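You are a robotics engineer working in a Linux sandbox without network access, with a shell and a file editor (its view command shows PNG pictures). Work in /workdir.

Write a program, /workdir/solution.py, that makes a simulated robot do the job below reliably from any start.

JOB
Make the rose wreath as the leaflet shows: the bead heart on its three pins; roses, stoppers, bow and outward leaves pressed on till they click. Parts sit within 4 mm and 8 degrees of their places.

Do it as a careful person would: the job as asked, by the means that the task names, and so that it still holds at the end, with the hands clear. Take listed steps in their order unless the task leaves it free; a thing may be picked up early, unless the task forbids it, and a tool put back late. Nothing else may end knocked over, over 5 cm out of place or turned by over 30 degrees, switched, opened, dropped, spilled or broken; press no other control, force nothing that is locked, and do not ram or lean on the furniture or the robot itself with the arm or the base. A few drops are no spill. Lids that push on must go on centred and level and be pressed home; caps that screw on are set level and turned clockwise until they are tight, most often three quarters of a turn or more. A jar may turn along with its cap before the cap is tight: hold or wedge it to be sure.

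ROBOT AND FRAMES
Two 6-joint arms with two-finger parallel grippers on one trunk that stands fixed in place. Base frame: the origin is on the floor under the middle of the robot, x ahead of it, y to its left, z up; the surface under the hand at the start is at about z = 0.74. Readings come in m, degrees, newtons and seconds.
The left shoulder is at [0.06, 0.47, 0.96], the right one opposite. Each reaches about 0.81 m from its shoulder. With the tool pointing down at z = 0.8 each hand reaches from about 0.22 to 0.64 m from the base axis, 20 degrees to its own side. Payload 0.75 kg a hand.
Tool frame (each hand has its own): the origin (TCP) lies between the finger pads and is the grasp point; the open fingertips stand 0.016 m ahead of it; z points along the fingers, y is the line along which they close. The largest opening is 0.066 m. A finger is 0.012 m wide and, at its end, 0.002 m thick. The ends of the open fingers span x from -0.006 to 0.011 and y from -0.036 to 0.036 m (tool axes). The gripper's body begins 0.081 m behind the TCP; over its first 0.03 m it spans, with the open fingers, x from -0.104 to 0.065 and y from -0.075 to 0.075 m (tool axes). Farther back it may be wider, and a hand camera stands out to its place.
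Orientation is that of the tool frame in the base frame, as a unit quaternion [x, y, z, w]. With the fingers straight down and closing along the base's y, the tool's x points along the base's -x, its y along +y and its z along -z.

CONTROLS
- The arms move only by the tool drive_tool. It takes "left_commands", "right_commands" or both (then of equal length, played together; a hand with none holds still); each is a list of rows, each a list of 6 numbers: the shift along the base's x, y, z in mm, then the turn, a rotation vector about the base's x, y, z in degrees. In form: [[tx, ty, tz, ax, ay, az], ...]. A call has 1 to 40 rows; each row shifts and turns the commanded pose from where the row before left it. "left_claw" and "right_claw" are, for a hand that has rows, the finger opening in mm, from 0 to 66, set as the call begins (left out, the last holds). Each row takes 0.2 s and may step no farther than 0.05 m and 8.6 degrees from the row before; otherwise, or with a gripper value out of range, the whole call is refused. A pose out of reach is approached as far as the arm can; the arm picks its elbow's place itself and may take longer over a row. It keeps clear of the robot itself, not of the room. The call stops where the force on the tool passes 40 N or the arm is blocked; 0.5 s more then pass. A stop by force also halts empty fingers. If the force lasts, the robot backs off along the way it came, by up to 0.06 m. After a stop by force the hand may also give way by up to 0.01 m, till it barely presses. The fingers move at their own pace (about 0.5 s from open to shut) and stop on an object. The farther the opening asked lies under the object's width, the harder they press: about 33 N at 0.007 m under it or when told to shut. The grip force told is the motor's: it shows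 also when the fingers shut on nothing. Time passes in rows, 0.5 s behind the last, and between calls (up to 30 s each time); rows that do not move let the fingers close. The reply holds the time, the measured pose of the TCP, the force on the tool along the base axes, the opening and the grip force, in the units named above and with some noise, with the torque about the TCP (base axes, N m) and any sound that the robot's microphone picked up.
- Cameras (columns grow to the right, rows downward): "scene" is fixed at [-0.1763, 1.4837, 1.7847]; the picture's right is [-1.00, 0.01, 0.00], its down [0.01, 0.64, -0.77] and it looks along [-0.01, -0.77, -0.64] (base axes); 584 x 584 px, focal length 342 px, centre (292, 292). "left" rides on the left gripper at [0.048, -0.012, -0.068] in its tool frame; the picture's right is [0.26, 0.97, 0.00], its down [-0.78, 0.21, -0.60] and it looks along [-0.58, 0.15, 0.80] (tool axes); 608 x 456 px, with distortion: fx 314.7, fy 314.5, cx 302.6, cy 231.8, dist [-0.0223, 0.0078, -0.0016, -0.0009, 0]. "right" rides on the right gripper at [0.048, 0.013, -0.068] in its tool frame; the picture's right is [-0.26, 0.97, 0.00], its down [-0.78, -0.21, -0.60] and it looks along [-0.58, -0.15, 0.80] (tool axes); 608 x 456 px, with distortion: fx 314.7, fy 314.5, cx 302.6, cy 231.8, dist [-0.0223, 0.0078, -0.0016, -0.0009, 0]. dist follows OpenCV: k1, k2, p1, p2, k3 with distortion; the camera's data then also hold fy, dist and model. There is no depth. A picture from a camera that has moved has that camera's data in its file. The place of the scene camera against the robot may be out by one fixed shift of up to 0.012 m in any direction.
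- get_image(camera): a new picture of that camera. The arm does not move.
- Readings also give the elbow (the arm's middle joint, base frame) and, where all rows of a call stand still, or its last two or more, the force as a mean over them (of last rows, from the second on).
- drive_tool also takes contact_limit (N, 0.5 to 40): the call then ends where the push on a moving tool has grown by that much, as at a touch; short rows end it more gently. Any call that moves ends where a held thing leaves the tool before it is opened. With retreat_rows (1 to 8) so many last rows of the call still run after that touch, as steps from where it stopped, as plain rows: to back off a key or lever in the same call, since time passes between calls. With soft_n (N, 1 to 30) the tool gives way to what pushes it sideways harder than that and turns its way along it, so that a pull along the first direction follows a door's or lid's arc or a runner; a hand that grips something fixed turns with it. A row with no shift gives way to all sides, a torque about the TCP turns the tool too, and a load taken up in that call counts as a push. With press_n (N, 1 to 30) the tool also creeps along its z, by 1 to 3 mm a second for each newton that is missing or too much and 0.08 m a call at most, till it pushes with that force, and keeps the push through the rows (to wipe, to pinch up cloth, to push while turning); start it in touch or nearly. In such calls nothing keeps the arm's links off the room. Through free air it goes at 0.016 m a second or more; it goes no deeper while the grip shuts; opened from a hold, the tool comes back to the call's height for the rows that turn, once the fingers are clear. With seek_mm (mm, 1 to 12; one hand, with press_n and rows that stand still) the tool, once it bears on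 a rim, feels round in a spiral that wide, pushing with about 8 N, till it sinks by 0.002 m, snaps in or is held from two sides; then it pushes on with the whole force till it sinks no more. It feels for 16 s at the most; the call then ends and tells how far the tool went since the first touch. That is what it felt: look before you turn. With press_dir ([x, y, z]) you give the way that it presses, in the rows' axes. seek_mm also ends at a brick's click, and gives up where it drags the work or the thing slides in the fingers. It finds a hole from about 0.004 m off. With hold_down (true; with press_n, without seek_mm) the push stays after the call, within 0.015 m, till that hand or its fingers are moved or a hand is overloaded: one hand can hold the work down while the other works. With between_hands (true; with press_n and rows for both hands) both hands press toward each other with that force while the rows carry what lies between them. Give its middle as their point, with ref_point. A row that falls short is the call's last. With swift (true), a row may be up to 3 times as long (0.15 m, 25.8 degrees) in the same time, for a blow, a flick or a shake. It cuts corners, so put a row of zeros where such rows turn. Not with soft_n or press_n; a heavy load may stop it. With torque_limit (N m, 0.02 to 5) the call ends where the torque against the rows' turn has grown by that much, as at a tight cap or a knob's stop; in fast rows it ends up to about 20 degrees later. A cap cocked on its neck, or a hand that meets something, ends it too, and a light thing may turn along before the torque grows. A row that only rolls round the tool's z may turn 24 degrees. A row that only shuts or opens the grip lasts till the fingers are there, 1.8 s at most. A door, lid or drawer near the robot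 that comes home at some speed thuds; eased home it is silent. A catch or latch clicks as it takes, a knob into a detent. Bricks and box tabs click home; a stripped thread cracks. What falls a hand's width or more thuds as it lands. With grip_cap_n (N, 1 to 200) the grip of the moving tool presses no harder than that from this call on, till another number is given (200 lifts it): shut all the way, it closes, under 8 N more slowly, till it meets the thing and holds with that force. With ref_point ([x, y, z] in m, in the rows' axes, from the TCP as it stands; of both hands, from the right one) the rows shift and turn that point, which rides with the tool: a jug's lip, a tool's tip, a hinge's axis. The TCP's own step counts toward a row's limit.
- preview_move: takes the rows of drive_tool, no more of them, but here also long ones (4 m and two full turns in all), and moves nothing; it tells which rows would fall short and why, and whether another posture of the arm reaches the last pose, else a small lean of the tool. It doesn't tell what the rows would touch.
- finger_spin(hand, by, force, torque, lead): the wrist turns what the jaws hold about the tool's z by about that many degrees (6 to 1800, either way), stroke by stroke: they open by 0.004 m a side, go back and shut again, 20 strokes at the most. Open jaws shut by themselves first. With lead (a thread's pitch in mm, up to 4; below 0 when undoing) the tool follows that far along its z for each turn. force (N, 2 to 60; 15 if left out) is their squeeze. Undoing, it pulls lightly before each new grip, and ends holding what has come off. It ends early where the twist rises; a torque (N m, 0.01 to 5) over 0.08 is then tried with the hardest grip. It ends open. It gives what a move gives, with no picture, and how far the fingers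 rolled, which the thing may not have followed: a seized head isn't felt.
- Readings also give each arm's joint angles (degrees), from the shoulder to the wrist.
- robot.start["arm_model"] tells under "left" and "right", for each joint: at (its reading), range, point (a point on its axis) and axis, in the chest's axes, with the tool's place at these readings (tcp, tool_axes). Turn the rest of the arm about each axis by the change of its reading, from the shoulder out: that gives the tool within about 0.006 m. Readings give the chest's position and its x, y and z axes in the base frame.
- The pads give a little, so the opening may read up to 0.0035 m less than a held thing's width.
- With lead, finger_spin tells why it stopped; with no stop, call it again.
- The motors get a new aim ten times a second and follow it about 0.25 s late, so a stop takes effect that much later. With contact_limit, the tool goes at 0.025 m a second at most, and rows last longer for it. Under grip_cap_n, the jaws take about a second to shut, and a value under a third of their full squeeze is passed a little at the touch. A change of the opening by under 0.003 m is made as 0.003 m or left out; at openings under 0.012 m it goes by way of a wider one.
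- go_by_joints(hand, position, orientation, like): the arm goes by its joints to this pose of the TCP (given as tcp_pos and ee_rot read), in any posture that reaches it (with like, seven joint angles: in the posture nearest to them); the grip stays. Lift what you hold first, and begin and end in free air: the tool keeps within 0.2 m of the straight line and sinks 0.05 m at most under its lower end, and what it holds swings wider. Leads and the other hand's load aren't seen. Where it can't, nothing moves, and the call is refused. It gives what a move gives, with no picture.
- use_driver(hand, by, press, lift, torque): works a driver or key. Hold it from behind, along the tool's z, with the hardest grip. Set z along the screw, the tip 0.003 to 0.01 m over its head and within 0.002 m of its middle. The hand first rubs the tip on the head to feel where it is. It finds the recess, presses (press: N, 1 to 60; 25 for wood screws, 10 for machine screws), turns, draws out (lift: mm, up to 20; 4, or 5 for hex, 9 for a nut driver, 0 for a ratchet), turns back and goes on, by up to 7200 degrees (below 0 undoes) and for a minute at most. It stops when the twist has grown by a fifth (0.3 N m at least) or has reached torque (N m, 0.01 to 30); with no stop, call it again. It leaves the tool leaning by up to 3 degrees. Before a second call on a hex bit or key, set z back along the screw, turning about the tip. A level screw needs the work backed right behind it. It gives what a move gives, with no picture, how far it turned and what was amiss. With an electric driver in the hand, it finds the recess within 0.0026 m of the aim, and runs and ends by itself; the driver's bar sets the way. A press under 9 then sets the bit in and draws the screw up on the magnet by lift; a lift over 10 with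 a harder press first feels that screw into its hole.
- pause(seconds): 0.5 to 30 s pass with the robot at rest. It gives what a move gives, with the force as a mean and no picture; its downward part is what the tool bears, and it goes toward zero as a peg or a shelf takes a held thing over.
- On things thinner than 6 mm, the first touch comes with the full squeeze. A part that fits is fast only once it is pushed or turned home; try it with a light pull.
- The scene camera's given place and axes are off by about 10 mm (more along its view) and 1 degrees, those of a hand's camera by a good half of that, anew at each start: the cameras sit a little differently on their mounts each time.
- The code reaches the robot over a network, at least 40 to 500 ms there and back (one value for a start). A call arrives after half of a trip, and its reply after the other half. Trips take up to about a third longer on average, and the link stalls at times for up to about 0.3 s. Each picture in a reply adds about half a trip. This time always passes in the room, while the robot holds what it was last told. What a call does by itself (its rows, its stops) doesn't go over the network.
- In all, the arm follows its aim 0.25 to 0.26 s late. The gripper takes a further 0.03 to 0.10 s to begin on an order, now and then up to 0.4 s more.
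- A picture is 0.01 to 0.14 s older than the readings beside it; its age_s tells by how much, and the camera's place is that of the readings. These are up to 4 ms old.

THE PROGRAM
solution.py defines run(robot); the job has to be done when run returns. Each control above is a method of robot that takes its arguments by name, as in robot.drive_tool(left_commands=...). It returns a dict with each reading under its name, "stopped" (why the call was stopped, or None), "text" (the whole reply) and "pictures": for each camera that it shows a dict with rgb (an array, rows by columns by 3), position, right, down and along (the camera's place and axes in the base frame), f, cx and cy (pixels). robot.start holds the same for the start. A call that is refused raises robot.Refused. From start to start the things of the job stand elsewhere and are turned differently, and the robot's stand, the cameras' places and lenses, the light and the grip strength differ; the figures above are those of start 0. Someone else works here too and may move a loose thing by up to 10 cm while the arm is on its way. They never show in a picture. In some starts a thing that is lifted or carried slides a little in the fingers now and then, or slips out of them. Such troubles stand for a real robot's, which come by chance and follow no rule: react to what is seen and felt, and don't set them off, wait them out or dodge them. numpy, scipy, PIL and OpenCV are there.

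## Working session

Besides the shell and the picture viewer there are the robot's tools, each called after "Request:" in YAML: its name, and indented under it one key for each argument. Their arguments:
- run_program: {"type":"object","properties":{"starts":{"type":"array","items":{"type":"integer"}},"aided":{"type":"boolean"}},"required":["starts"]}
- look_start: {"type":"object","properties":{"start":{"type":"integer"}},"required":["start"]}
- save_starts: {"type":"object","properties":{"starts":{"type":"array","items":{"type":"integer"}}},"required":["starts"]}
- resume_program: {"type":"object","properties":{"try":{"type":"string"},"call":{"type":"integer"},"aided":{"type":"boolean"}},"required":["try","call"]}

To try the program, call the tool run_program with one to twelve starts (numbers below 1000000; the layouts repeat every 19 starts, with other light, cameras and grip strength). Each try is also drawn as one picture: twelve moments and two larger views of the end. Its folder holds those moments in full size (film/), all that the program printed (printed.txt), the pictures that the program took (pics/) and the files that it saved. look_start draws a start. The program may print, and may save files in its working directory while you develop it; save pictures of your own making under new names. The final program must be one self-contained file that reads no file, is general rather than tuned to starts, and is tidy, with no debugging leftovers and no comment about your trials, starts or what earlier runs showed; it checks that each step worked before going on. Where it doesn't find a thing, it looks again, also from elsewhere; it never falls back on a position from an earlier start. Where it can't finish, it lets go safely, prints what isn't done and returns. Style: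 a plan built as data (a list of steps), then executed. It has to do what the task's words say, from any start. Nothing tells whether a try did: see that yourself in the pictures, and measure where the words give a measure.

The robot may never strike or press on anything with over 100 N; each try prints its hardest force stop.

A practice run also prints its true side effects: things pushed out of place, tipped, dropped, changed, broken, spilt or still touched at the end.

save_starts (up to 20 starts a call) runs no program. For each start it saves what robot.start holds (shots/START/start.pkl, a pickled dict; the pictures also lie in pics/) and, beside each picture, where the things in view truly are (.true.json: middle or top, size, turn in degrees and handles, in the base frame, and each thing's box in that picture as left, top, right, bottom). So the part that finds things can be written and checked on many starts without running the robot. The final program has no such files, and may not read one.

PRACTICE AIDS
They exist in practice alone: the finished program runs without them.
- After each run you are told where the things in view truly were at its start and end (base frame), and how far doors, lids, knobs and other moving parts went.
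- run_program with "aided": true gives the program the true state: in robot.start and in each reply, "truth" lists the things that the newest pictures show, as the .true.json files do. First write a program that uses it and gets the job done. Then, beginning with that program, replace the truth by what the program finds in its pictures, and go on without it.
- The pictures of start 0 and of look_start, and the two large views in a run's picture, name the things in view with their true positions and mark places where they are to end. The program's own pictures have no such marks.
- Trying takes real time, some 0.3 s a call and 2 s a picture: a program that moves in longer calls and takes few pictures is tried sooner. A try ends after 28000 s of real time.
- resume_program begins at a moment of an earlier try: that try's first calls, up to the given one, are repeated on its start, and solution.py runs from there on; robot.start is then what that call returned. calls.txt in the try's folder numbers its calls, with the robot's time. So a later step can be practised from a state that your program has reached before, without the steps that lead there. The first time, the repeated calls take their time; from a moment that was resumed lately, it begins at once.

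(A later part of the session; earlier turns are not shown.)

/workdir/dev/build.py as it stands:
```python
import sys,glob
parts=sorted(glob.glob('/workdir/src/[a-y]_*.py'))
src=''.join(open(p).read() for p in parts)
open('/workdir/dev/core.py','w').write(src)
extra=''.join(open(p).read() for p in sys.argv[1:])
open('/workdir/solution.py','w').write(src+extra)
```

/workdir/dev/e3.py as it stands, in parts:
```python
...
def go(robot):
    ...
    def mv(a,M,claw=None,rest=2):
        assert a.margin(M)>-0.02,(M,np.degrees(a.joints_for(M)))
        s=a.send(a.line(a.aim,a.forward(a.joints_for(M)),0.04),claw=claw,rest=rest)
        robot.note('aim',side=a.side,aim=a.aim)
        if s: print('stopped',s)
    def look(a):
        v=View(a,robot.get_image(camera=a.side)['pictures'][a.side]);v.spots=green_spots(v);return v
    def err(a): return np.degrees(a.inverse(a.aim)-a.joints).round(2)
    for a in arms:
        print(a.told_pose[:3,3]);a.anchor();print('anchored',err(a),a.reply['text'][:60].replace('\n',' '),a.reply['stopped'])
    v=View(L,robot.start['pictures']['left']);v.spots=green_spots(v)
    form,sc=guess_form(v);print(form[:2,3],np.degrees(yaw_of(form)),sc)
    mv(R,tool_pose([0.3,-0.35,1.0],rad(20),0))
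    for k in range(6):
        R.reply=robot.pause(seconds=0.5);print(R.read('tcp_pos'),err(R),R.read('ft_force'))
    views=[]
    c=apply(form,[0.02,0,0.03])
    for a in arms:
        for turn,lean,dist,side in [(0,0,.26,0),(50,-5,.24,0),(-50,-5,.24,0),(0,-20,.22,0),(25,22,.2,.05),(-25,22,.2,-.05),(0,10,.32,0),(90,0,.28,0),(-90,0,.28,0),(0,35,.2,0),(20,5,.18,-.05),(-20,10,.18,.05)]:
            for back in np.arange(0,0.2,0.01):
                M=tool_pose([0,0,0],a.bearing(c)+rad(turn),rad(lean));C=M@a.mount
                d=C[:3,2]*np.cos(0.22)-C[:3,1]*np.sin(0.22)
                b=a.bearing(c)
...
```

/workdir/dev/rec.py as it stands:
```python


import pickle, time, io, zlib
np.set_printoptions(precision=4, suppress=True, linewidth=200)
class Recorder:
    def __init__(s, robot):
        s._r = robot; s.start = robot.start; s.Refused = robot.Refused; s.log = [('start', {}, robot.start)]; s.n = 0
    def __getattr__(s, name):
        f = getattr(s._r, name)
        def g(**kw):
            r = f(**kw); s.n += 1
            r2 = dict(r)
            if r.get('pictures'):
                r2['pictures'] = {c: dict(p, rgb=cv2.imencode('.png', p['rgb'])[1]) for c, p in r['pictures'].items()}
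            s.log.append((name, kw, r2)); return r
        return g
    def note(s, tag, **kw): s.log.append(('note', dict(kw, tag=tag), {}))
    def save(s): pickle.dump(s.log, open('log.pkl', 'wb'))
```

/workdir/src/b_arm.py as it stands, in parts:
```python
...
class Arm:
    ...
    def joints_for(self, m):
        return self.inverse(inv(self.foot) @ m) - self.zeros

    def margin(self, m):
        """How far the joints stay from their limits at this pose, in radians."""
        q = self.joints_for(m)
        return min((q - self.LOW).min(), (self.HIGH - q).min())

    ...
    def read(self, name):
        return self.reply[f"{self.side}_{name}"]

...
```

Request:
run_program:
  starts: [2,5,10,15]

```text
start 2: the program crashed; ended at 51 s after 27 calls; force stops 0; side effects: none; picture: runs/005_start2/film.png
truly, at the start (base frame, m): pegged heart form middle [0.356, 0.07, 0.762], turned -90.0 degrees; leaf sprig middle [0.256, 0.297, 0.75], turned -84.0 degrees; leaf sprig middle [0.255, 0.177, 0.75], turned -132.0 degrees; leaf sprig middle [0.524, 0.342, 0.75], turned 121.0 degrees; leaf sprig middle [0.56, 0.517, 0.75], turned -77.0 degrees; eyelet bead heart middle [0.34, 0.427, 0.747], turned -87.0 degrees; cream silk rose middle [0.503, -0.315, 0.76], turned 10.0 degrees; cream silk rose middle [0.358, -0.179, 0.76], turned -157.0 degrees; cream silk rose middle [0.425, -0.326, 0.76], turned -3.0 degrees; pink silk rose middle [0.246, -0.208, 0.76], turned -179.0 degrees; pink silk rose middle [0.558, -0.123, 0.76], turned -20.0 degrees; red silk rose middle [0.235, -0.363, 0.76], turned -21.0 degrees; red silk rose middle [0.436, -0.185, 0.76], turned -108.0 degrees; pink silk rose middle [0.523, -0.236, 0.76], turned 54.0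 degrees; pink silk rose middle [0.61, -0.314, 0.76], turned -6.0 degrees; pink silk rose middle [0.317, -0.348, 0.76], turned -44.0 degrees
truly, at the end (base frame, m): pegged heart form middle [0.356, 0.07, 0.762], turned -90.0 degrees; leaf sprig middle [0.256, 0.297, 0.75], turned -84.0 degrees; leaf sprig middle [0.524, 0.342, 0.75], turned 121.0 degrees; leaf sprig middle [0.56, 0.517, 0.75], turned -77.0 degrees; eyelet bead heart middle [0.34, 0.427, 0.747], turned -87.0 degrees; cream silk rose middle [0.503, -0.315, 0.76], turned 10.0 degrees; cream silk rose middle [0.358, -0.179, 0.76], turned -157.0 degrees; cream silk rose middle [0.425, -0.326, 0.76], turned -3.0 degrees; pink silk rose middle [0.246, -0.208, 0.76], turned -179.0 degrees; pink silk rose middle [0.558, -0.123, 0.76], turned -20.0 degrees; red silk rose middle [0.235, -0.363, 0.76], turned -21.0 degrees; red silk rose middle [0.436, -0.185, 0.76], turned -108.0 degrees; pink silk rose middle [0.523, -0.236, 0.76], turned 54.0 degrees; pink silk rose middle [0.61, -0.314, 0.76], turned -6.0 degrees; pink silk rose middle [0.317, -0.348, 0.76], turned -44.0 degrees; pink silk rose middle [0.424, -0.4, 0.76], turned -37.0 degrees
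[0.3276 0.1341 1.0514]
anchored [-0.04 -0.37 -0.13  0.05  0.01  0.08] clock: 0.9 left_tcp_pos: [0.3278, 0.134, 1.048] left_ee_rot: None
[ 0.306  -0.1784  1.0768]
anchored [ 0.01 -0.16 -0.21 -0.1   0.14  0.  ] clock: 1.8 left_tcp_pos: [0.3275, 0.1339, 1.0471] left_ee_ro None
[0.3535 0.076 ] 2.1512264632002815 9.727958194454501
[0.2985, -0.3486, 0.9979] [-0.48 -0.53  0.08  0.1  -0.41 -0.47] [1.7, 2.7, 1.3]
[0.2984, -0.3487, 0.9977] [-0.47 -0.52  0.02  0.1  -0.37 -0.46] [1.9, 1.5, 1.2]
[0.2982, -0.3488, 0.9976] [-0.47 -0.48 -0.03  0.1  -0.35 -0.46] [2.1, 1.8, 1.4]
[0.2981, -0.3489, 0.9975] [-0.46 -0.46 -0.07  0.1  -0.34 -0.45] [2.3, 2.0, 0.8]
[0.2982, -0.349, 0.9977] [-0.44 -0.46 -0.03  0.1  -0.38 -0.42] [2.3, 2.2, 0.3]
[0.2981, -0.3491, 0.9976] [-0.43 -0.44 -0.07  0.1  -0.36 -0.41] [2.0, 1.2, 1.2]
left [0.329  0.1108 0.9389] 0.0 16 14
adj 0.056524696323208445 [0.3383 0.0721] 2.3842417275814953 0.05972599983215332
left [0.3403 0.0663 0.9262] 0.0 14 11
left [0.3689 0.1113 0.9262] 0.0 13 12
adj 0.06286779695695088 [0.3398 0.0656] 0.1558349329839797 0.09787869453430176
left [0.3711 0.0697 0.9117] 0.0 13 13
left [0.3242 0.1523 0.8639] 0.0 14 10
left [0.3024 0.1396 0.8639] 0.0 12 10
left [0.2853 0.162  0.9782] 0.0 17 14
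left [0.3277 0.025  0.9595] 0.0 19 14
left [0.4191 0.1286 0.9595] 0.0 13 13
Traceback (most recent call last):
  File "solution.py", line 393, in run
    try: go(robot)
         ~~^^^^^^^
  File "solution.py", line 423, in go
    mv(a,M,rest=3);v=look(a);v.pegs,v.peg_pixels=match_pegs(v,form,70);print(a.side,M[:3,3],round(back,2),len(v.spots),len(v.pegs))
    ~~^^^^^^^^^^^^
  File "solution.py", line 398, in mv
    assert a.margin(M)>-0.02,(M,np.degrees(a.joints_for(M)))
           ^^^^^^^^^^^^^^^^^
AssertionError: (array([[-0.5106,  0.782 ,  0.3575,  0.1912],
       [ 0.6405,  0.6233, -0.4485,  0.2984],
       [-0.5736,  0.    , -0.8192,  0.8441],
       [ 0.    ,  0.    ,  0.    ,  1.    ]]), array([ -53.8993,  -23.3303,  169.697 ,  138.6551,    1.5432, -141.0366]))

start 5: the program crashed; ended at 45 s after 27 calls; force stops 0; side effects: none; picture: runs/005_start5/film.png
truly, at the start (base frame, m): pegged heart form middle [0.392, 0.07, 0.762], turned -90.0 degrees; leaf sprig middle [0.243, 0.331, 0.75], turned -92.0 degrees; leaf sprig middle [0.253, 0.175, 0.75], turned -113.0 degrees; leaf sprig middle [0.562, 0.356, 0.75], turned 14.0 degrees; eyelet bead heart middle [0.354, 0.424, 0.747], turned -87.0 degrees; cream silk rose middle [0.349, -0.191, 0.76], turned -107.0 degrees; cream silk rose middle [0.256, -0.156, 0.76], turned -40.0 degrees; cream silk rose middle [0.354, -0.398, 0.76], turned -125.0 degrees; pink silk rose middle [0.255, -0.239, 0.76], turned 43.0 degrees; pink silk rose middle [0.465, -0.151, 0.76], turned 86.0 degrees; red silk rose middle [0.439, -0.271, 0.76], turned -30.0 degrees; pink silk rose middle [0.596, -0.338, 0.76], turned -10.0 degrees; pink silk rose middle [0.548, -0.228, 0.76], turned -4.0 degrees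; pink silk rose middle [0.462, -0.37, 0.76], turned -171.0 degrees; red stopper middle [0.553, 0.431, 0.75], turned 150.0 degrees; red stopper middle [0.429, 0.389, 0.75], turned -66.0 degrees
truly, at the end (base frame, m): pegged heart form middle [0.392, 0.07, 0.762], turned -90.0 degrees; leaf sprig middle [0.253, 0.175, 0.75], turned -113.0 degrees; eyelet bead heart middle [0.354, 0.424, 0.747], turned -87.0 degrees; cream silk rose middle [0.349, -0.191, 0.76], turned -107.0 degrees; cream silk rose middle [0.256, -0.156, 0.76], turned -40.0 degrees; cream silk rose middle [0.354, -0.398, 0.76], turned -125.0 degrees; pink silk rose middle [0.255, -0.239, 0.76], turned 43.0 degrees; pink silk rose middle [0.465, -0.151, 0.76], turned 86.0 degrees; red silk rose middle [0.254, -0.337, 0.76], turned 104.0 degrees; red silk rose middle [0.439, -0.271, 0.76], turned -30.0 degrees; pink silk rose middle [0.596, -0.338, 0.76], turned -10.0 degrees; pink silk rose middle [0.548, -0.228, 0.76], turned -4.0 degrees; pink silk rose middle [0.351, -0.285, 0.76], turned -38.0 degrees; pink silk rose middle [0.462, -0.37, 0.76], turned -171.0 degrees; pink bow middle [0.282, -0.04, 0.75], turned -84.0 degrees; leaflet middle [0.723, 0.118, 0.873], turned -90.0 degrees
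[0.3432 0.084  1.0238]
anchored [-0.06 -0.39 -0.22  0.07  0.13 -0.05] clock: 0.8 left_tcp_pos: [0.3435, 0.084, 1.0194] left_ee_rot None
[ 0.4471 -0.298   0.9892]
anchored [-0.02 -0.24 -0.15  0.01  0.14 -0.03] clock: 1.6 left_tcp_pos: [0.3434, 0.0843, 1.0185] left_ee_ro None
[0.397  0.0759] -3.2848491024951625 12.25366605615022
[0.3004, -0.3526, 0.9951] [ 0.48 -0.72 -0.31  0.07  0.05 -0.08] [2.8, 1.6, 1.0]
[0.3003, -0.3526, 0.995] [ 0.47 -0.7  -0.34  0.07  0.07 -0.09] [2.6, 1.5, 1.4]
[0.3001, -0.3526, 0.9949] [ 0.46 -0.67 -0.38  0.07  0.08 -0.11] [2.6, 1.2, 0.6]
[0.3003, -0.3526, 0.9949] [ 0.47 -0.71 -0.35  0.07  0.09 -0.09] [2.7, 1.2, 1.2]
[0.3002, -0.3526, 0.9949] [ 0.46 -0.69 -0.37  0.07  0.08 -0.1 ] [2.5, 1.4, 0.9]
[0.3001, -0.3526, 0.9948] [ 0.46 -0.68 -0.4   0.07  0.1  -0.11] [2.8, 0.9, 0.8]
left [0.3691 0.1067 0.9383] 0.0 17 14
adj 0.07062730754068128 [0.3746 0.0613] -2.9647645094907955 0.06630182266235352
left [0.3825 0.0619 0.9192] 0.0 14 11
left [0.4103 0.111  0.9192] 0.0 15 13
adj 0.07071917149650654 [0.3728 0.0604] -1.1188430172450632 0.08785247802734375
left [0.395  0.0878 0.9026] 0.03 15 11
left [0.3695 0.1432 0.8584] 0.0 11 8
left [0.3433 0.1258 0.8584] 0.0 18 11
left [0.3258 0.1493 0.9705] 0.0 19 14
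left [0.3787 0.0217 0.9512] 0.0 25 15
left [0.4553 0.1278 0.9512] 0.0 19 13
Traceback (most recent call last):
  File "solution.py", line 393, in run
    try: go(robot)
         ~~^^^^^^^
  File "solution.py", line 423, in go
    mv(a,M,rest=3);v=look(a);v.pegs,v.peg_pixels=match_pegs(v,form,70);print(a.side,M[:3,3],round(back,2),len(v.spots),len(v.pegs))
    ~~^^^^^^^^^^^^
  File "solution.py", line 398, in mv
    assert a.margin(M)>-0.02,(M,np.degrees(a.joints_for(M)))
           ^^^^^^^^^^^^^^^^^
AssertionError: (array([[-0.5488,  0.7424,  0.3843,  0.2264],
       [ 0.6081,  0.67  , -0.4258,  0.2778],
       [-0.5736,  0.    , -0.8192,  0.8403],
       [ 0.    ,  0.    ,  0.    ,  1.    ]]), array([ -50.1848,  -11.7105,  163.3743,  172.3986,    5.7398, -168.6716]))

start 10: the program crashed; ended at 48 s after 27 calls; force stops 0; side effects: none; picture: runs/005_start10/film.png
truly, at the start (base frame, m): pegged heart form middle [0.392, 0.07, 0.762], turned -90.0 degrees; leaf sprig middle [0.272, 0.334, 0.75], turned -80.0 degrees; leaf sprig middle [0.32, 0.212, 0.75], turned -115.0 degrees; leaf sprig middle [0.577, 0.523, 0.75], turned -166.0 degrees; leaf sprig middle [0.576, 0.303, 0.75], turned -76.0 degrees; eyelet bead heart middle [0.37, 0.408, 0.747], turned -90.0 degrees; cream silk rose middle [0.5, -0.229, 0.76], turned -27.0 degrees; cream silk rose middle [0.261, -0.155, 0.76], turned -43.0 degrees; cream silk rose middle [0.632, -0.36, 0.76], turned 4.0 degrees; pink silk rose middle [0.261, -0.235, 0.76], turned 51.0 degrees; pink silk rose middle [0.425, -0.147, 0.76], turned 102.0 degrees; red silk rose middle [0.238, -0.357, 0.76], turned 151.0 degrees; red silk rose middle [0.404, -0.24, 0.76], turned -127.0 degrees; pink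 silk rose middle [0.341, -0.155, 0.76], turned -121.0 degrees; pink silk rose middle [0.505, -0.324, 0.76], turned 10.0 degrees; pink silk rose middle [0.343, -0.335, 0.76], turned 33.0 degrees
truly, at the end (base frame, m): pegged heart form middle [0.392, 0.07, 0.762], turned -90.0 degrees; leaf sprig middle [0.272, 0.334, 0.75], turned -80.0 degrees; leaf sprig middle [0.32, 0.212, 0.75], turned -115.0 degrees; leaf sprig middle [0.577, 0.523, 0.75], turned -166.0 degrees; leaf sprig middle [0.576, 0.303, 0.75], turned -76.0 degrees; eyelet bead heart middle [0.37, 0.408, 0.747], turned -90.0 degrees; cream silk rose middle [0.5, -0.229, 0.76], turned -27.0 degrees; cream silk rose middle [0.261, -0.155, 0.76], turned -43.0 degrees; cream silk rose middle [0.632, -0.36, 0.76], turned 4.0 degrees; pink silk rose middle [0.261, -0.235, 0.76], turned 51.0 degrees; pink silk rose middle [0.425, -0.147, 0.76], turned 102.0 degrees; red silk rose middle [0.238, -0.357, 0.76], turned 151.0 degrees; red silk rose middle [0.404, -0.24, 0.76], turned -127.0 degrees; pink silk rose middle [0.341, -0.155, 0.76], turned -121.0 degrees; pink silk rose middle [0.505, -0.324, 0.76], turned 10.0 degrees; pink silk rose middle [0.343, -0.335, 0.76], turned 33.0 degrees
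[0.3405 0.0952 1.0029]
anchored [-0.01 -0.46 -0.16 -0.    0.05 -0.01] clock: 0.8 left_tcp_pos: [0.3405, 0.0953, 0.9983] left_ee_ro None
[ 0.412  -0.2167  1.0002]
anchored [-0.04 -0.38 -0.02  0.08 -0.08 -0.05] clock: 1.7 left_tcp_pos: [0.3404, 0.0954, 0.9979] left_ee_ro None
[0.3935 0.0664] -3.170465777568461 12.747016729584278
[0.2998, -0.3487, 0.9954] [-0.29 -1.01  0.02  0.03 -0.1  -0.26] [1.5, 1.3, 1.4]
[0.2997, -0.3488, 0.9953] [-0.28 -0.98 -0.02  0.03 -0.08 -0.25] [2.9, 1.4, 1.0]
[0.2996, -0.3489, 0.9953] [-0.27 -0.96 -0.04  0.03 -0.09 -0.24] [2.4, 2.5, 1.0]
[0.2995, -0.349, 0.9952] [-0.26 -0.94 -0.08  0.03 -0.07 -0.23] [2.1, 1.3, 0.3]
[0.2993, -0.3492, 0.9948] [-0.22 -0.98 -0.12 -0.   -0.09 -0.18] [2.2, 0.3, 0.8]
[0.2992, -0.3493, 0.9948] [-0.21 -0.95 -0.15 -0.   -0.1  -0.17] [2.1, 1.1, -0.3]
left [0.3666 0.0976 0.9387] 0.0 18 15
adj 0.03850463680421968 [0.3788 0.0609] -3.064611406514924 0.08095145225524902
left [0.3796 0.0529 0.9221] 0.0 16 13
left [0.4071 0.1007 0.9221] 0.0 14 12
adj 0.06023548976074621 [0.3753 0.0659] -1.4855987137738216 0.09369969367980957
left [0.3874 0.0798 0.9033] 0.04 15 12
left [0.3699 0.1304 0.863 ] 0.0 14 10
left [0.3393 0.1127 0.863 ] 0.0 21 12
left [0.3253 0.1355 0.9746] 0.0 25 14
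left [0.3804 0.015  0.9542] 0.0 23 15
left [0.4465 0.1155 0.9542] 0.0 17 13
Traceback (most recent call last):
  File "solution.py", line 393, in run
    try: go(robot)
         ~~^^^^^^^
  File "solution.py", line 423, in go
    mv(a,M,rest=3);v=look(a);v.pegs,v.peg_pixels=match_pegs(v,form,70);print(a.side,M[:3,3],round(back,2),len(v.spots),len(v.pegs))
    ~~^^^^^^^^^^^^
  File "solution.py", line 398, in mv
    assert a.margin(M)>-0.02,(M,np.degrees(a.joints_for(M)))
           ^^^^^^^^^^^^^^^^^
AssertionError: (array([[-0.5388,  0.7532,  0.3773,  0.2263],
       [ 0.617 ,  0.6578, -0.432 ,  0.2674],
       [-0.5736,  0.    , -0.8192,  0.8458],
       [ 0.    ,  0.    ,  0.    ,  1.    ]]), array([ -51.9917,  -12.547 ,  161.3522,  155.9302,    3.0252, -155.2183]))

start 15: the program crashed; ended at 58 s after 27 calls; force stops 0; side effects: none; picture: runs/005_start15/film.png
truly, at the start (base frame, m): pegged heart form middle [0.392, 0.07, 0.762], turned -90.0 degrees; leaf sprig middle [0.255, 0.321, 0.75], turned -58.0 degrees; leaf sprig middle [0.263, 0.19, 0.75], turned -76.0 degrees; leaf sprig middle [0.583, 0.55, 0.75], turned 12.0 degrees; leaf sprig middle [0.566, 0.433, 0.75], turned -50.0 degrees; eyelet bead heart middle [0.348, 0.432, 0.747], turned -88.0 degrees; cream silk rose middle [0.488, -0.151, 0.76], turned -52.0 degrees; cream silk rose middle [0.261, -0.155, 0.76], turned -43.0 degrees; cream silk rose middle [0.568, -0.38, 0.76], turned 156.0 degrees; pink silk rose middle [0.267, -0.239, 0.76], turned 66.0 degrees; pink silk rose middle [0.623, -0.266, 0.76], turned 145.0 degrees; red silk rose middle [0.347, -0.341, 0.76], turned 155.0 degrees; red silk rose middle [0.373, -0.243, 0.76], turned -170.0 degrees;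 pink silk rose middle [0.391, -0.17, 0.76], turned -88.0 degrees; pink silk rose middle [0.613, -0.174, 0.76], turned -103.0 degrees; pink silk rose middle [0.539, -0.23, 0.76], turned 174.0 degrees
truly, at the end (base frame, m): pegged heart form middle [0.392, 0.07, 0.762], turned -90.0 degrees; leaf sprig middle [0.255, 0.321, 0.75], turned -58.0 degrees; leaf sprig middle [0.263, 0.19, 0.75], turned -76.0 degrees; leaf sprig middle [0.583, 0.55, 0.75], turned 12.0 degrees; leaf sprig middle [0.566, 0.433, 0.75], turned -50.0 degrees; eyelet bead heart middle [0.348, 0.432, 0.747], turned -88.0 degrees; cream silk rose middle [0.488, -0.151, 0.76], turned -52.0 degrees; cream silk rose middle [0.261, -0.155, 0.76], turned -43.0 degrees; cream silk rose middle [0.568, -0.38, 0.76], turned 156.0 degrees; pink silk rose middle [0.267, -0.239, 0.76], turned 66.0 degrees; pink silk rose middle [0.623, -0.266, 0.76], turned 145.0 degrees; red silk rose middle [0.347, -0.341, 0.76], turned 155.0 degrees; red silk rose middle [0.373, -0.243, 0.76], turned -170.0 degrees; pink silk rose middle [0.391, -0.17, 0.76], turned -88.0 degrees; pink silk rose middle [0.613, -0.174, 0.76], turned -103.0 degrees; pink silk rose middle [0.539, -0.23, 0.76], turned 174.0 degrees
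[0.342  0.0869 0.9879]
anchored [-0.04 -0.47  0.01  0.1  -0.17 -0.05] clock: 1.0 left_tcp_pos: [0.3418, 0.0872, 0.984] left_ee_rot None
[ 0.4478 -0.3304  1.0145]
anchored [ 0.03 -0.4  -0.1  -0.05  0.03  0.03] clock: 2.2 left_tcp_pos: [0.3417, 0.0873, 0.9837] left_ee_ro None
[0.3818 0.0822] 1.1108508417789082 12.971919818289964
[0.3019, -0.3525, 0.9929] [ 0.68 -1.06 -0.41 -0.04  0.53  0.14] [3.6, 0.7, 0.5]
[0.3018, -0.3525, 0.9928] [ 0.67 -1.05 -0.44 -0.04  0.55  0.13] [1.6, 1.4, 0.2]
[0.3016, -0.3525, 0.9927] [ 0.66 -1.02 -0.49 -0.04  0.57  0.12] [2.0, 0.4, 0.1]
[0.3015, -0.3527, 0.9926] [ 0.68 -0.99 -0.54 -0.04  0.59  0.14] [2.5, 0.6, 0.1]
[0.3014, -0.3527, 0.9925] [ 0.67 -0.98 -0.57 -0.03  0.61  0.27] [2.5, 1.6, 1.3]
[0.3013, -0.3527, 0.9925] [ 0.66 -0.96 -0.59 -0.03  0.6   0.26] [2.4, 0.3, 0.5]
left [0.3544 0.1143 0.9387] 0.0 18 15
adj 0.10176229643981571 [0.3894 0.0706] 1.586312395600978 0.09395360946655273
left [0.3683 0.0694 0.9272] 0.0 13 11
left [0.3946 0.1179 0.9272] 0.0 18 13
adj 0.07725197424926478 [0.391  0.0703] 0.768838152774344 0.07940793037414551
left [0.3862 0.0836 0.9128] 0.02 16 15
left [0.3497 0.15   0.8681] 0.0 13 11
left [0.324  0.1376 0.8681] 0.0 17 13
left [0.3075 0.1573 0.9812] 0.0 19 14
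left [0.3652 0.0273 0.962 ] 0.0 22 15
left [0.4385 0.138  0.962 ] 0.0 14 12
Traceback (most recent call last):
  File "solution.py", line 393, in run
    try: go(robot)
         ~~^^^^^^^
  File "solution.py", line 423, in go
    mv(a,M,rest=3);v=look(a);v.pegs,v.peg_pixels=match_pegs(v,form,70);print(a.side,M[:3,3],round(back,2),len(v.spots),len(v.pegs))
    ~~^^^^^^^^^^^^
  File "solution.py", line 398, in mv
    assert a.margin(M)>-0.02,(M,np.degrees(a.joints_for(M)))
           ^^^^^^^^^^^^^^^^^
AssertionError: (array([[-0.542 ,  0.7498,  0.3795,  0.2065],
       [ 0.6142,  0.6617, -0.4301,  0.2902],
       [-0.5736,  0.    , -0.8192,  0.8488],
       [ 0.    ,  0.    ,  0.    ,  1.    ]]), array([ -53.0096,  -20.7338,  166.7441,  110.4949,    4.7133, -114.9764]))
```

```bash
cd /workdir; ls runs; cat runs/005_start2/printed.txt; grep -h -A1 adj runs/005_start{5,10,15}/printed.txt | grep -v "^left\|^right\|^--"
```

```text
002_start1
003_start0
004_start3
004_start7
005_start10
005_start15
005_start2
005_start5
[0.3276 0.1341 1.0514]
anchored [-0.04 -0.37 -0.13  0.05  0.01  0.08] clock: 0.9 left_tcp_pos: [0.3278, 0.134, 1.048] left_ee_rot: None
[ 0.306  -0.1784  1.0768]
anchored [ 0.01 -0.16 -0.21 -0.1   0.14  0.  ] clock: 1.8 left_tcp_pos: [0.3275, 0.1339, 1.0471] left_ee_ro None
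[0.3535 0.076 ] 2.1512264632002815 9.727958194454501
[0.2985, -0.3486, 0.9979] [-0.48 -0.53  0.08  0.1  -0.41 -0.47] [1.7, 2.7, 1.3]
[0.2984, -0.3487, 0.9977] [-0.47 -0.52  0.02  0.1  -0.37 -0.46] [1.9, 1.5, 1.2]
[0.2982, -0.3488, 0.9976] [-0.47 -0.48 -0.03  0.1  -0.35 -0.46] [2.1, 1.8, 1.4]
[0.2981, -0.3489, 0.9975] [-0.46 -0.46 -0.07  0.1  -0.34 -0.45] [2.3, 2.0, 0.8]
[0.2982, -0.349, 0.9977] [-0.44 -0.46 -0.03  0.1  -0.38 -0.42] [2.3, 2.2, 0.3]
[0.2981, -0.3491, 0.9976] [-0.43 -0.44 -0.07  0.1  -0.36 -0.41] [2.0, 1.2, 1.2]
left [0.329  0.1108 0.9389] 0.0 16 14
adj 0.056524696323208445 [0.3383 0.0721] 2.3842417275814953 0.05972599983215332
left [0.3403 0.0663 0.9262] 0.0 14 11
left [0.3689 0.1113 0.9262] 0.0 13 12
adj 0.06286779695695088 [0.3398 0.0656] 0.1558349329839797 0.09787869453430176
left [0.3711 0.0697 0.9117] 0.0 13 13
left [0.3242 0.1523 0.8639] 0.0 14 10
left [0.3024 0.1396 0.8639] 0.0 12 10
left [0.2853 0.162  0.9782] 0.0 17 14
left [0.3277 0.025  0.9595] 0.0 19 14
left [0.4191 0.1286 0.9595] 0.0 13 13
Traceback (most recent call last):
  File "solution.py", line 393, in run
    try: go(robot)
         ~~^^^^^^^
  File "solution.py", line 423, in go
    mv(a,M,rest=3);v=look(a);v.pegs,v.peg_pixels=match_pegs(v,form,70);print(a.side,M[:3,3],round(back,2),len(v.spots),len(v.pegs))
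    ~~^^^^^^^^^^^^
  File "solution.py", line 398, in mv
    assert a.margin(M)>-0.02,(M,np.degrees(a.joints_for(M)))
           ^^^^^^^^^^^^^^^^^
AssertionError: (array([[-0.5106,  0.782 ,  0.3575,  0.1912],
       [ 0.6405,  0.6233, -0.4485,  0.2984],
       [-0.5736,  0.    , -0.8192,  0.8441],
       [ 0.    ,  0.    ,  0.    ,  1.    ]]), array([ -53.8993,  -23.3303,  169.697 ,  138.6551,    1.5432, -141.0366]))
adj 0.07062730754068128 [0.3746 0.0613] -2.9647645094907955 0.06630182266235352
adj 0.07071917149650654 [0.3728 0.0604] -1.1188430172450632 0.08785247802734375
adj 0.03850463680421968 [0.3788 0.0609] -3.064611406514924 0.08095145225524902
adj 0.06023548976074621 [0.3753 0.0659] -1.4855987137738216 0.09369969367980957
adj 0.10176229643981571 [0.3894 0.0706] 1.586312395600978 0.09395360946655273
adj 0.07725197424926478 [0.391  0.0703] 0.768838152774344 0.07940793037414551
```

```bash
cd /workdir; cat >> dev/rec.py <<'E'

def run(robot):
    import sys, traceback
    robot = Recorder(robot); out = sys.stdout; sys.stdout = open('out.txt', 'w', buffering=1)
    try: go(robot)
    except BaseException:
        traceback.print_exc(file=sys.stdout); print(traceback.format_exc()[-200:], file=out)
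    finally:
        sys.stdout.close(); sys.stdout = out; robot.save()
E
python3 - <<'E'
s=open('/workdir/dev/e3.py').read()
s=s[s.index('def go'):]
s=s.replace("            mv(a,M,rest=3);v=look","            else: continue\n            mv(a,M,rest=3);v=look").replace("range(6):\n        R.reply","range(0):\n        R.reply").replace("assert a.margin(M)>-0.02,(M,np.degrees(a.joints_for(M)))","if a.margin(M)<-0.02: print('skip',M[:3,3]);return")
open('/workdir/dev/e3.py','w').write('\n'+s)
E
python3 dev/build.py dev/rec.py dev/e3.py
```

```text
(no output)
```

Request:
run_program:
  starts: [2,5,15]

```text
start 2: the program ran to its end; ended at 381 s after 234 calls; force stops 0; side effects: none; picture: runs/006_start2/film.png
truly, at the start (base frame, m): pegged heart form middle [0.356, 0.07, 0.762], turned -90.0 degrees; leaf sprig middle [0.256, 0.297, 0.75], turned -84.0 degrees; leaf sprig middle [0.255, 0.177, 0.75], turned -132.0 degrees; leaf sprig middle [0.524, 0.342, 0.75], turned 121.0 degrees; leaf sprig middle [0.56, 0.517, 0.75], turned -77.0 degrees; eyelet bead heart middle [0.34, 0.427, 0.747], turned -87.0 degrees; cream silk rose middle [0.503, -0.315, 0.76], turned 10.0 degrees; cream silk rose middle [0.358, -0.179, 0.76], turned -157.0 degrees; cream silk rose middle [0.425, -0.326, 0.76], turned -3.0 degrees; pink silk rose middle [0.246, -0.208, 0.76], turned -179.0 degrees; pink silk rose middle [0.558, -0.123, 0.76], turned -20.0 degrees; red silk rose middle [0.235, -0.363, 0.76], turned -21.0 degrees; red silk rose middle [0.436, -0.185, 0.76], turned -108.0 degrees; pink silk rose middle [0.523, -0.236, 0.76], turned 54.0 degrees; pink silk rose middle [0.61, -0.314, 0.76], turned -6.0 degrees; pink silk rose middle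 [0.317, -0.348, 0.76], turned -44.0 degrees
truly, at the end (base frame, m): pegged heart form middle [0.356, 0.07, 0.762], turned -90.0 degrees; leaf sprig middle [0.256, 0.297, 0.75], turned -84.0 degrees; leaf sprig middle [0.255, 0.177, 0.75], turned -132.0 degrees; leaf sprig middle [0.524, 0.342, 0.75], turned 121.0 degrees; leaf sprig middle [0.56, 0.517, 0.75], turned -77.0 degrees; eyelet bead heart middle [0.34, 0.427, 0.747], turned -87.0 degrees; cream silk rose middle [0.503, -0.315, 0.76], turned 10.0 degrees; cream silk rose middle [0.358, -0.179, 0.76], turned -157.0 degrees; cream silk rose middle [0.425, -0.326, 0.76], turned -3.0 degrees; pink silk rose middle [0.246, -0.208, 0.76], turned -179.0 degrees; pink silk rose middle [0.558, -0.123, 0.76], turned -20.0 degrees; red silk rose middle [0.235, -0.363, 0.76], turned -21.0 degrees; red silk rose middle [0.436, -0.185, 0.76], turned -108.0 degrees; pink silk rose middle [0.523, -0.236, 0.76], turned 54.0 degrees; pink silk rose middle [0.61, -0.314, 0.76], turned -6.0 degrees; pink silk rose middle [0.317, -0.348, 0.76], turned -44.0 degrees

start 5: the program ran to its end; ended at 337 s after 234 calls; force stops 0; side effects: none; picture: runs/006_start5/film.png
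truly, at the start (base frame, m): pegged heart form middle [0.392, 0.07, 0.762], turned -90.0 degrees; leaf sprig middle [0.243, 0.331, 0.75], turned -92.0 degrees; leaf sprig middle [0.253, 0.175, 0.75], turned -113.0 degrees; leaf sprig middle [0.562, 0.356, 0.75], turned 14.0 degrees; eyelet bead heart middle [0.354, 0.424, 0.747], turned -87.0 degrees; cream silk rose middle [0.349, -0.191, 0.76], turned -107.0 degrees; cream silk rose middle [0.256, -0.156, 0.76], turned -40.0 degrees; cream silk rose middle [0.354, -0.398, 0.76], turned -125.0 degrees; pink silk rose middle [0.255, -0.239, 0.76], turned 43.0 degrees; pink silk rose middle [0.465, -0.151, 0.76], turned 86.0 degrees; red silk rose middle [0.439, -0.271, 0.76], turned -30.0 degrees; pink silk rose middle [0.596, -0.338, 0.76], turned -10.0 degrees; pink silk rose middle [0.548, -0.228, 0.76], turned -4.0 degrees; pink silk rose middle [0.462, -0.37, 0.76], turned -171.0 degrees; red stopper middle [0.553, 0.431, 0.75], turned 150.0 degrees; red stopper middle [0.429, 0.389, 0.75], turned -66.0 degrees
truly, at the end (base frame, m): pegged heart form middle [0.392, 0.07, 0.762], turned -90.0 degrees; leaf sprig middle [0.562, 0.541, 0.75], turned -53.0 degrees; leaf sprig middle [0.562, 0.356, 0.75], turned 14.0 degrees; eyelet bead heart middle [0.354, 0.424, 0.747], turned -87.0 degrees; cream silk rose middle [0.349, -0.191, 0.76], turned -107.0 degrees; cream silk rose middle [0.256, -0.156, 0.76], turned -40.0 degrees; cream silk rose middle [0.354, -0.398, 0.76], turned -125.0 degrees; pink silk rose middle [0.255, -0.239, 0.76], turned 43.0 degrees; pink silk rose middle [0.465, -0.151, 0.76], turned 86.0 degrees; red silk rose middle [0.439, -0.271, 0.76], turned -30.0 degrees; pink silk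 rose middle [0.596, -0.338, 0.76], turned -10.0 degrees; pink silk rose middle [0.548, -0.228, 0.76], turned -4.0 degrees; pink silk rose middle [0.351, -0.285, 0.76], turned -38.0 degrees; pink silk rose middle [0.462, -0.37, 0.76], turned -171.0 degrees; red stopper middle [0.553, 0.431, 0.75], turned 150.0 degrees; red stopper middle [0.59, 0.15, 0.75], turned -143.0 degrees

start 15: the program ran to its end; ended at 447 s after 232 calls; force stops 0; side effects: none; picture: runs/006_start15/film.png
truly, at the start (base frame, m): pegged heart form middle [0.392, 0.07, 0.762], turned -90.0 degrees; leaf sprig middle [0.255, 0.321, 0.75], turned -58.0 degrees; leaf sprig middle [0.263, 0.19, 0.75], turned -76.0 degrees; leaf sprig middle [0.583, 0.55, 0.75], turned 12.0 degrees; leaf sprig middle [0.566, 0.433, 0.75], turned -50.0 degrees; eyelet bead heart middle [0.348, 0.432, 0.747], turned -88.0 degrees; cream silk rose middle [0.488, -0.151, 0.76], turned -52.0 degrees; cream silk rose middle [0.261, -0.155, 0.76], turned -43.0 degrees; cream silk rose middle [0.568, -0.38, 0.76], turned 156.0 degrees; pink silk rose middle [0.267, -0.239, 0.76], turned 66.0 degrees; pink silk rose middle [0.623, -0.266, 0.76], turned 145.0 degrees; red silk rose middle [0.347, -0.341, 0.76], turned 155.0 degrees; red silk rose middle [0.373, -0.243, 0.76], turned -170.0 degrees; pink silk rose middle [0.391, -0.17, 0.76], turned -88.0 degrees; pink silk rose middle [0.613, -0.174, 0.76], turned -103.0 degrees; pink silk rose middle [0.539, -0.23, 0.76], turned 174.0 degrees
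truly, at the end (base frame, m): pegged heart form middle [0.392, 0.07, 0.762], turned -90.0 degrees; leaf sprig middle [0.255, 0.321, 0.75], turned -58.0 degrees; leaf sprig middle [0.263, 0.19, 0.75], turned -76.0 degrees; leaf sprig middle [0.583, 0.55, 0.75], turned 12.0 degrees; leaf sprig middle [0.566, 0.433, 0.75], turned -50.0 degrees; eyelet bead heart middle [0.348, 0.432, 0.747], turned -88.0 degrees; cream silk rose middle [0.488, -0.151, 0.76], turned -52.0 degrees; cream silk rose middle [0.261, -0.155, 0.76], turned -43.0 degrees; cream silk rose middle [0.568, -0.38, 0.76], turned 156.0 degrees; pink silk rose middle [0.267, -0.239, 0.76], turned 66.0 degrees; pink silk rose middle [0.623, -0.266, 0.76], turned 145.0 degrees; red silk rose middle [0.347, -0.341, 0.76], turned 155.0 degrees; red silk rose middle [0.373, -0.243, 0.76], turned -170.0 degrees; pink silk rose middle [0.391, -0.17, 0.76], turned -88.0 degrees; pink silk rose middle [0.613, -0.174, 0.76], turned -103.0 degrees; pink silk rose middle [0.539, -0.23, 0.76], turned 174.0 degrees
```

```bash
cd /workdir; cat runs/006_start2/out.txt | tail -n +18; grep -h  "^\[.*\] \[.*\] \[\|skip\|stopped" runs/006_start{5,15}/out.txt
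```

```text
left [0.4038 0.1356 0.8623] 0.0 13 12
adj 0.15816058986422377 [0.3398 0.0648] -0.10929823366889746 0.2243938446044922
[-6.6495 -0.9427  3.3749] [ 0.2615 -0.4086 -0.1848  0.0011  0.1363  0.0138 -1.9624  0.4571  2.4382] [ 0.0006 -0.0001  0.7952] [ 0.1735 -0.1331 -0.    ]
right [0.3281 0.0278 0.9399] 0.01 20 15
adj 0.14767197038963406 [0.3481 0.0721] 0.9626101284156228 0.35214734077453613
right [0.3515 0.0101 0.9223] 0.04 17 11
right [0.3125 0.0323 0.9223] 0.06 13 10
adj 0.13483013911557104 [0.3488 0.0711] 1.0741858205943655 0.19699764251708984
right [ 0.3064 -0.0168  0.9008] 0.13 14 10
right [0.309  0.0201 0.8635] 0.0 15 10
right [0.3462 0.008  0.8635] 0.0 14 9
right [ 0.3011 -0.0043  0.9742] 0.0 23 14
right [ 0.3861 -0.0089  0.953 ] 0.05 19 12
right [0.2912 0.041  0.953 ] 0.09 19 12
right [0.3248 0.0109 0.8472] 0.0 20 11
right [0.4017 0.03   0.86  ] 0.02 16 13
right [0.3084 0.0924 0.8577] 0.01 20 12
adj 0.1626404317920977 [0.3486 0.0715] 1.0435755783102296 0.4988725185394287
[ 9.4725 -0.4143 -7.3996] [-0.0602 -0.0564 -0.0971  0.0038  0.4904  0.0902  1.3771 -2.6906 -2.4297] [-0.7205 -0.9686  2.5521] [ 0.0606 -0.2848  0.    ]
[ 1.3664 -2.4135 -6.7496] [-0.3964 -0.0649 -0.0837 -0.0027 -0.2973 -0.0794 -3.7777  0.8279 -1.577 ] [ 0.      0.0001 -1.0329] [-0.0843  0.2154 -0.    ]
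[ 2.3806 -2.178   6.7672] [ 0.2262  0.3539  0.237  -0.6373 -0.1368 -0.2659  1.2196  1.6725 -0.8667] [-0.2023 -2.0002  1.1459] [ 0.189   0.4322 -0.0015]
[-0.6086  1.8821  6.5741] [-0.0575 -0.0938 -0.035  -0.0005  0.0139 -0.3182  0.2498 -1.9012  1.4673] [-0.0004  0.0001 -0.8863] [-0.037   0.1778  0.    ]
[-4.1325 -4.7016 -1.8413] [-0.2107 -0.1367  0.0074 -0.8015  0.0672 -0.2425  0.3122  1.8087  3.6362] [ 1.0891 -0.4488  0.8746] [-0.0724  0.0024 -0.0018]
```

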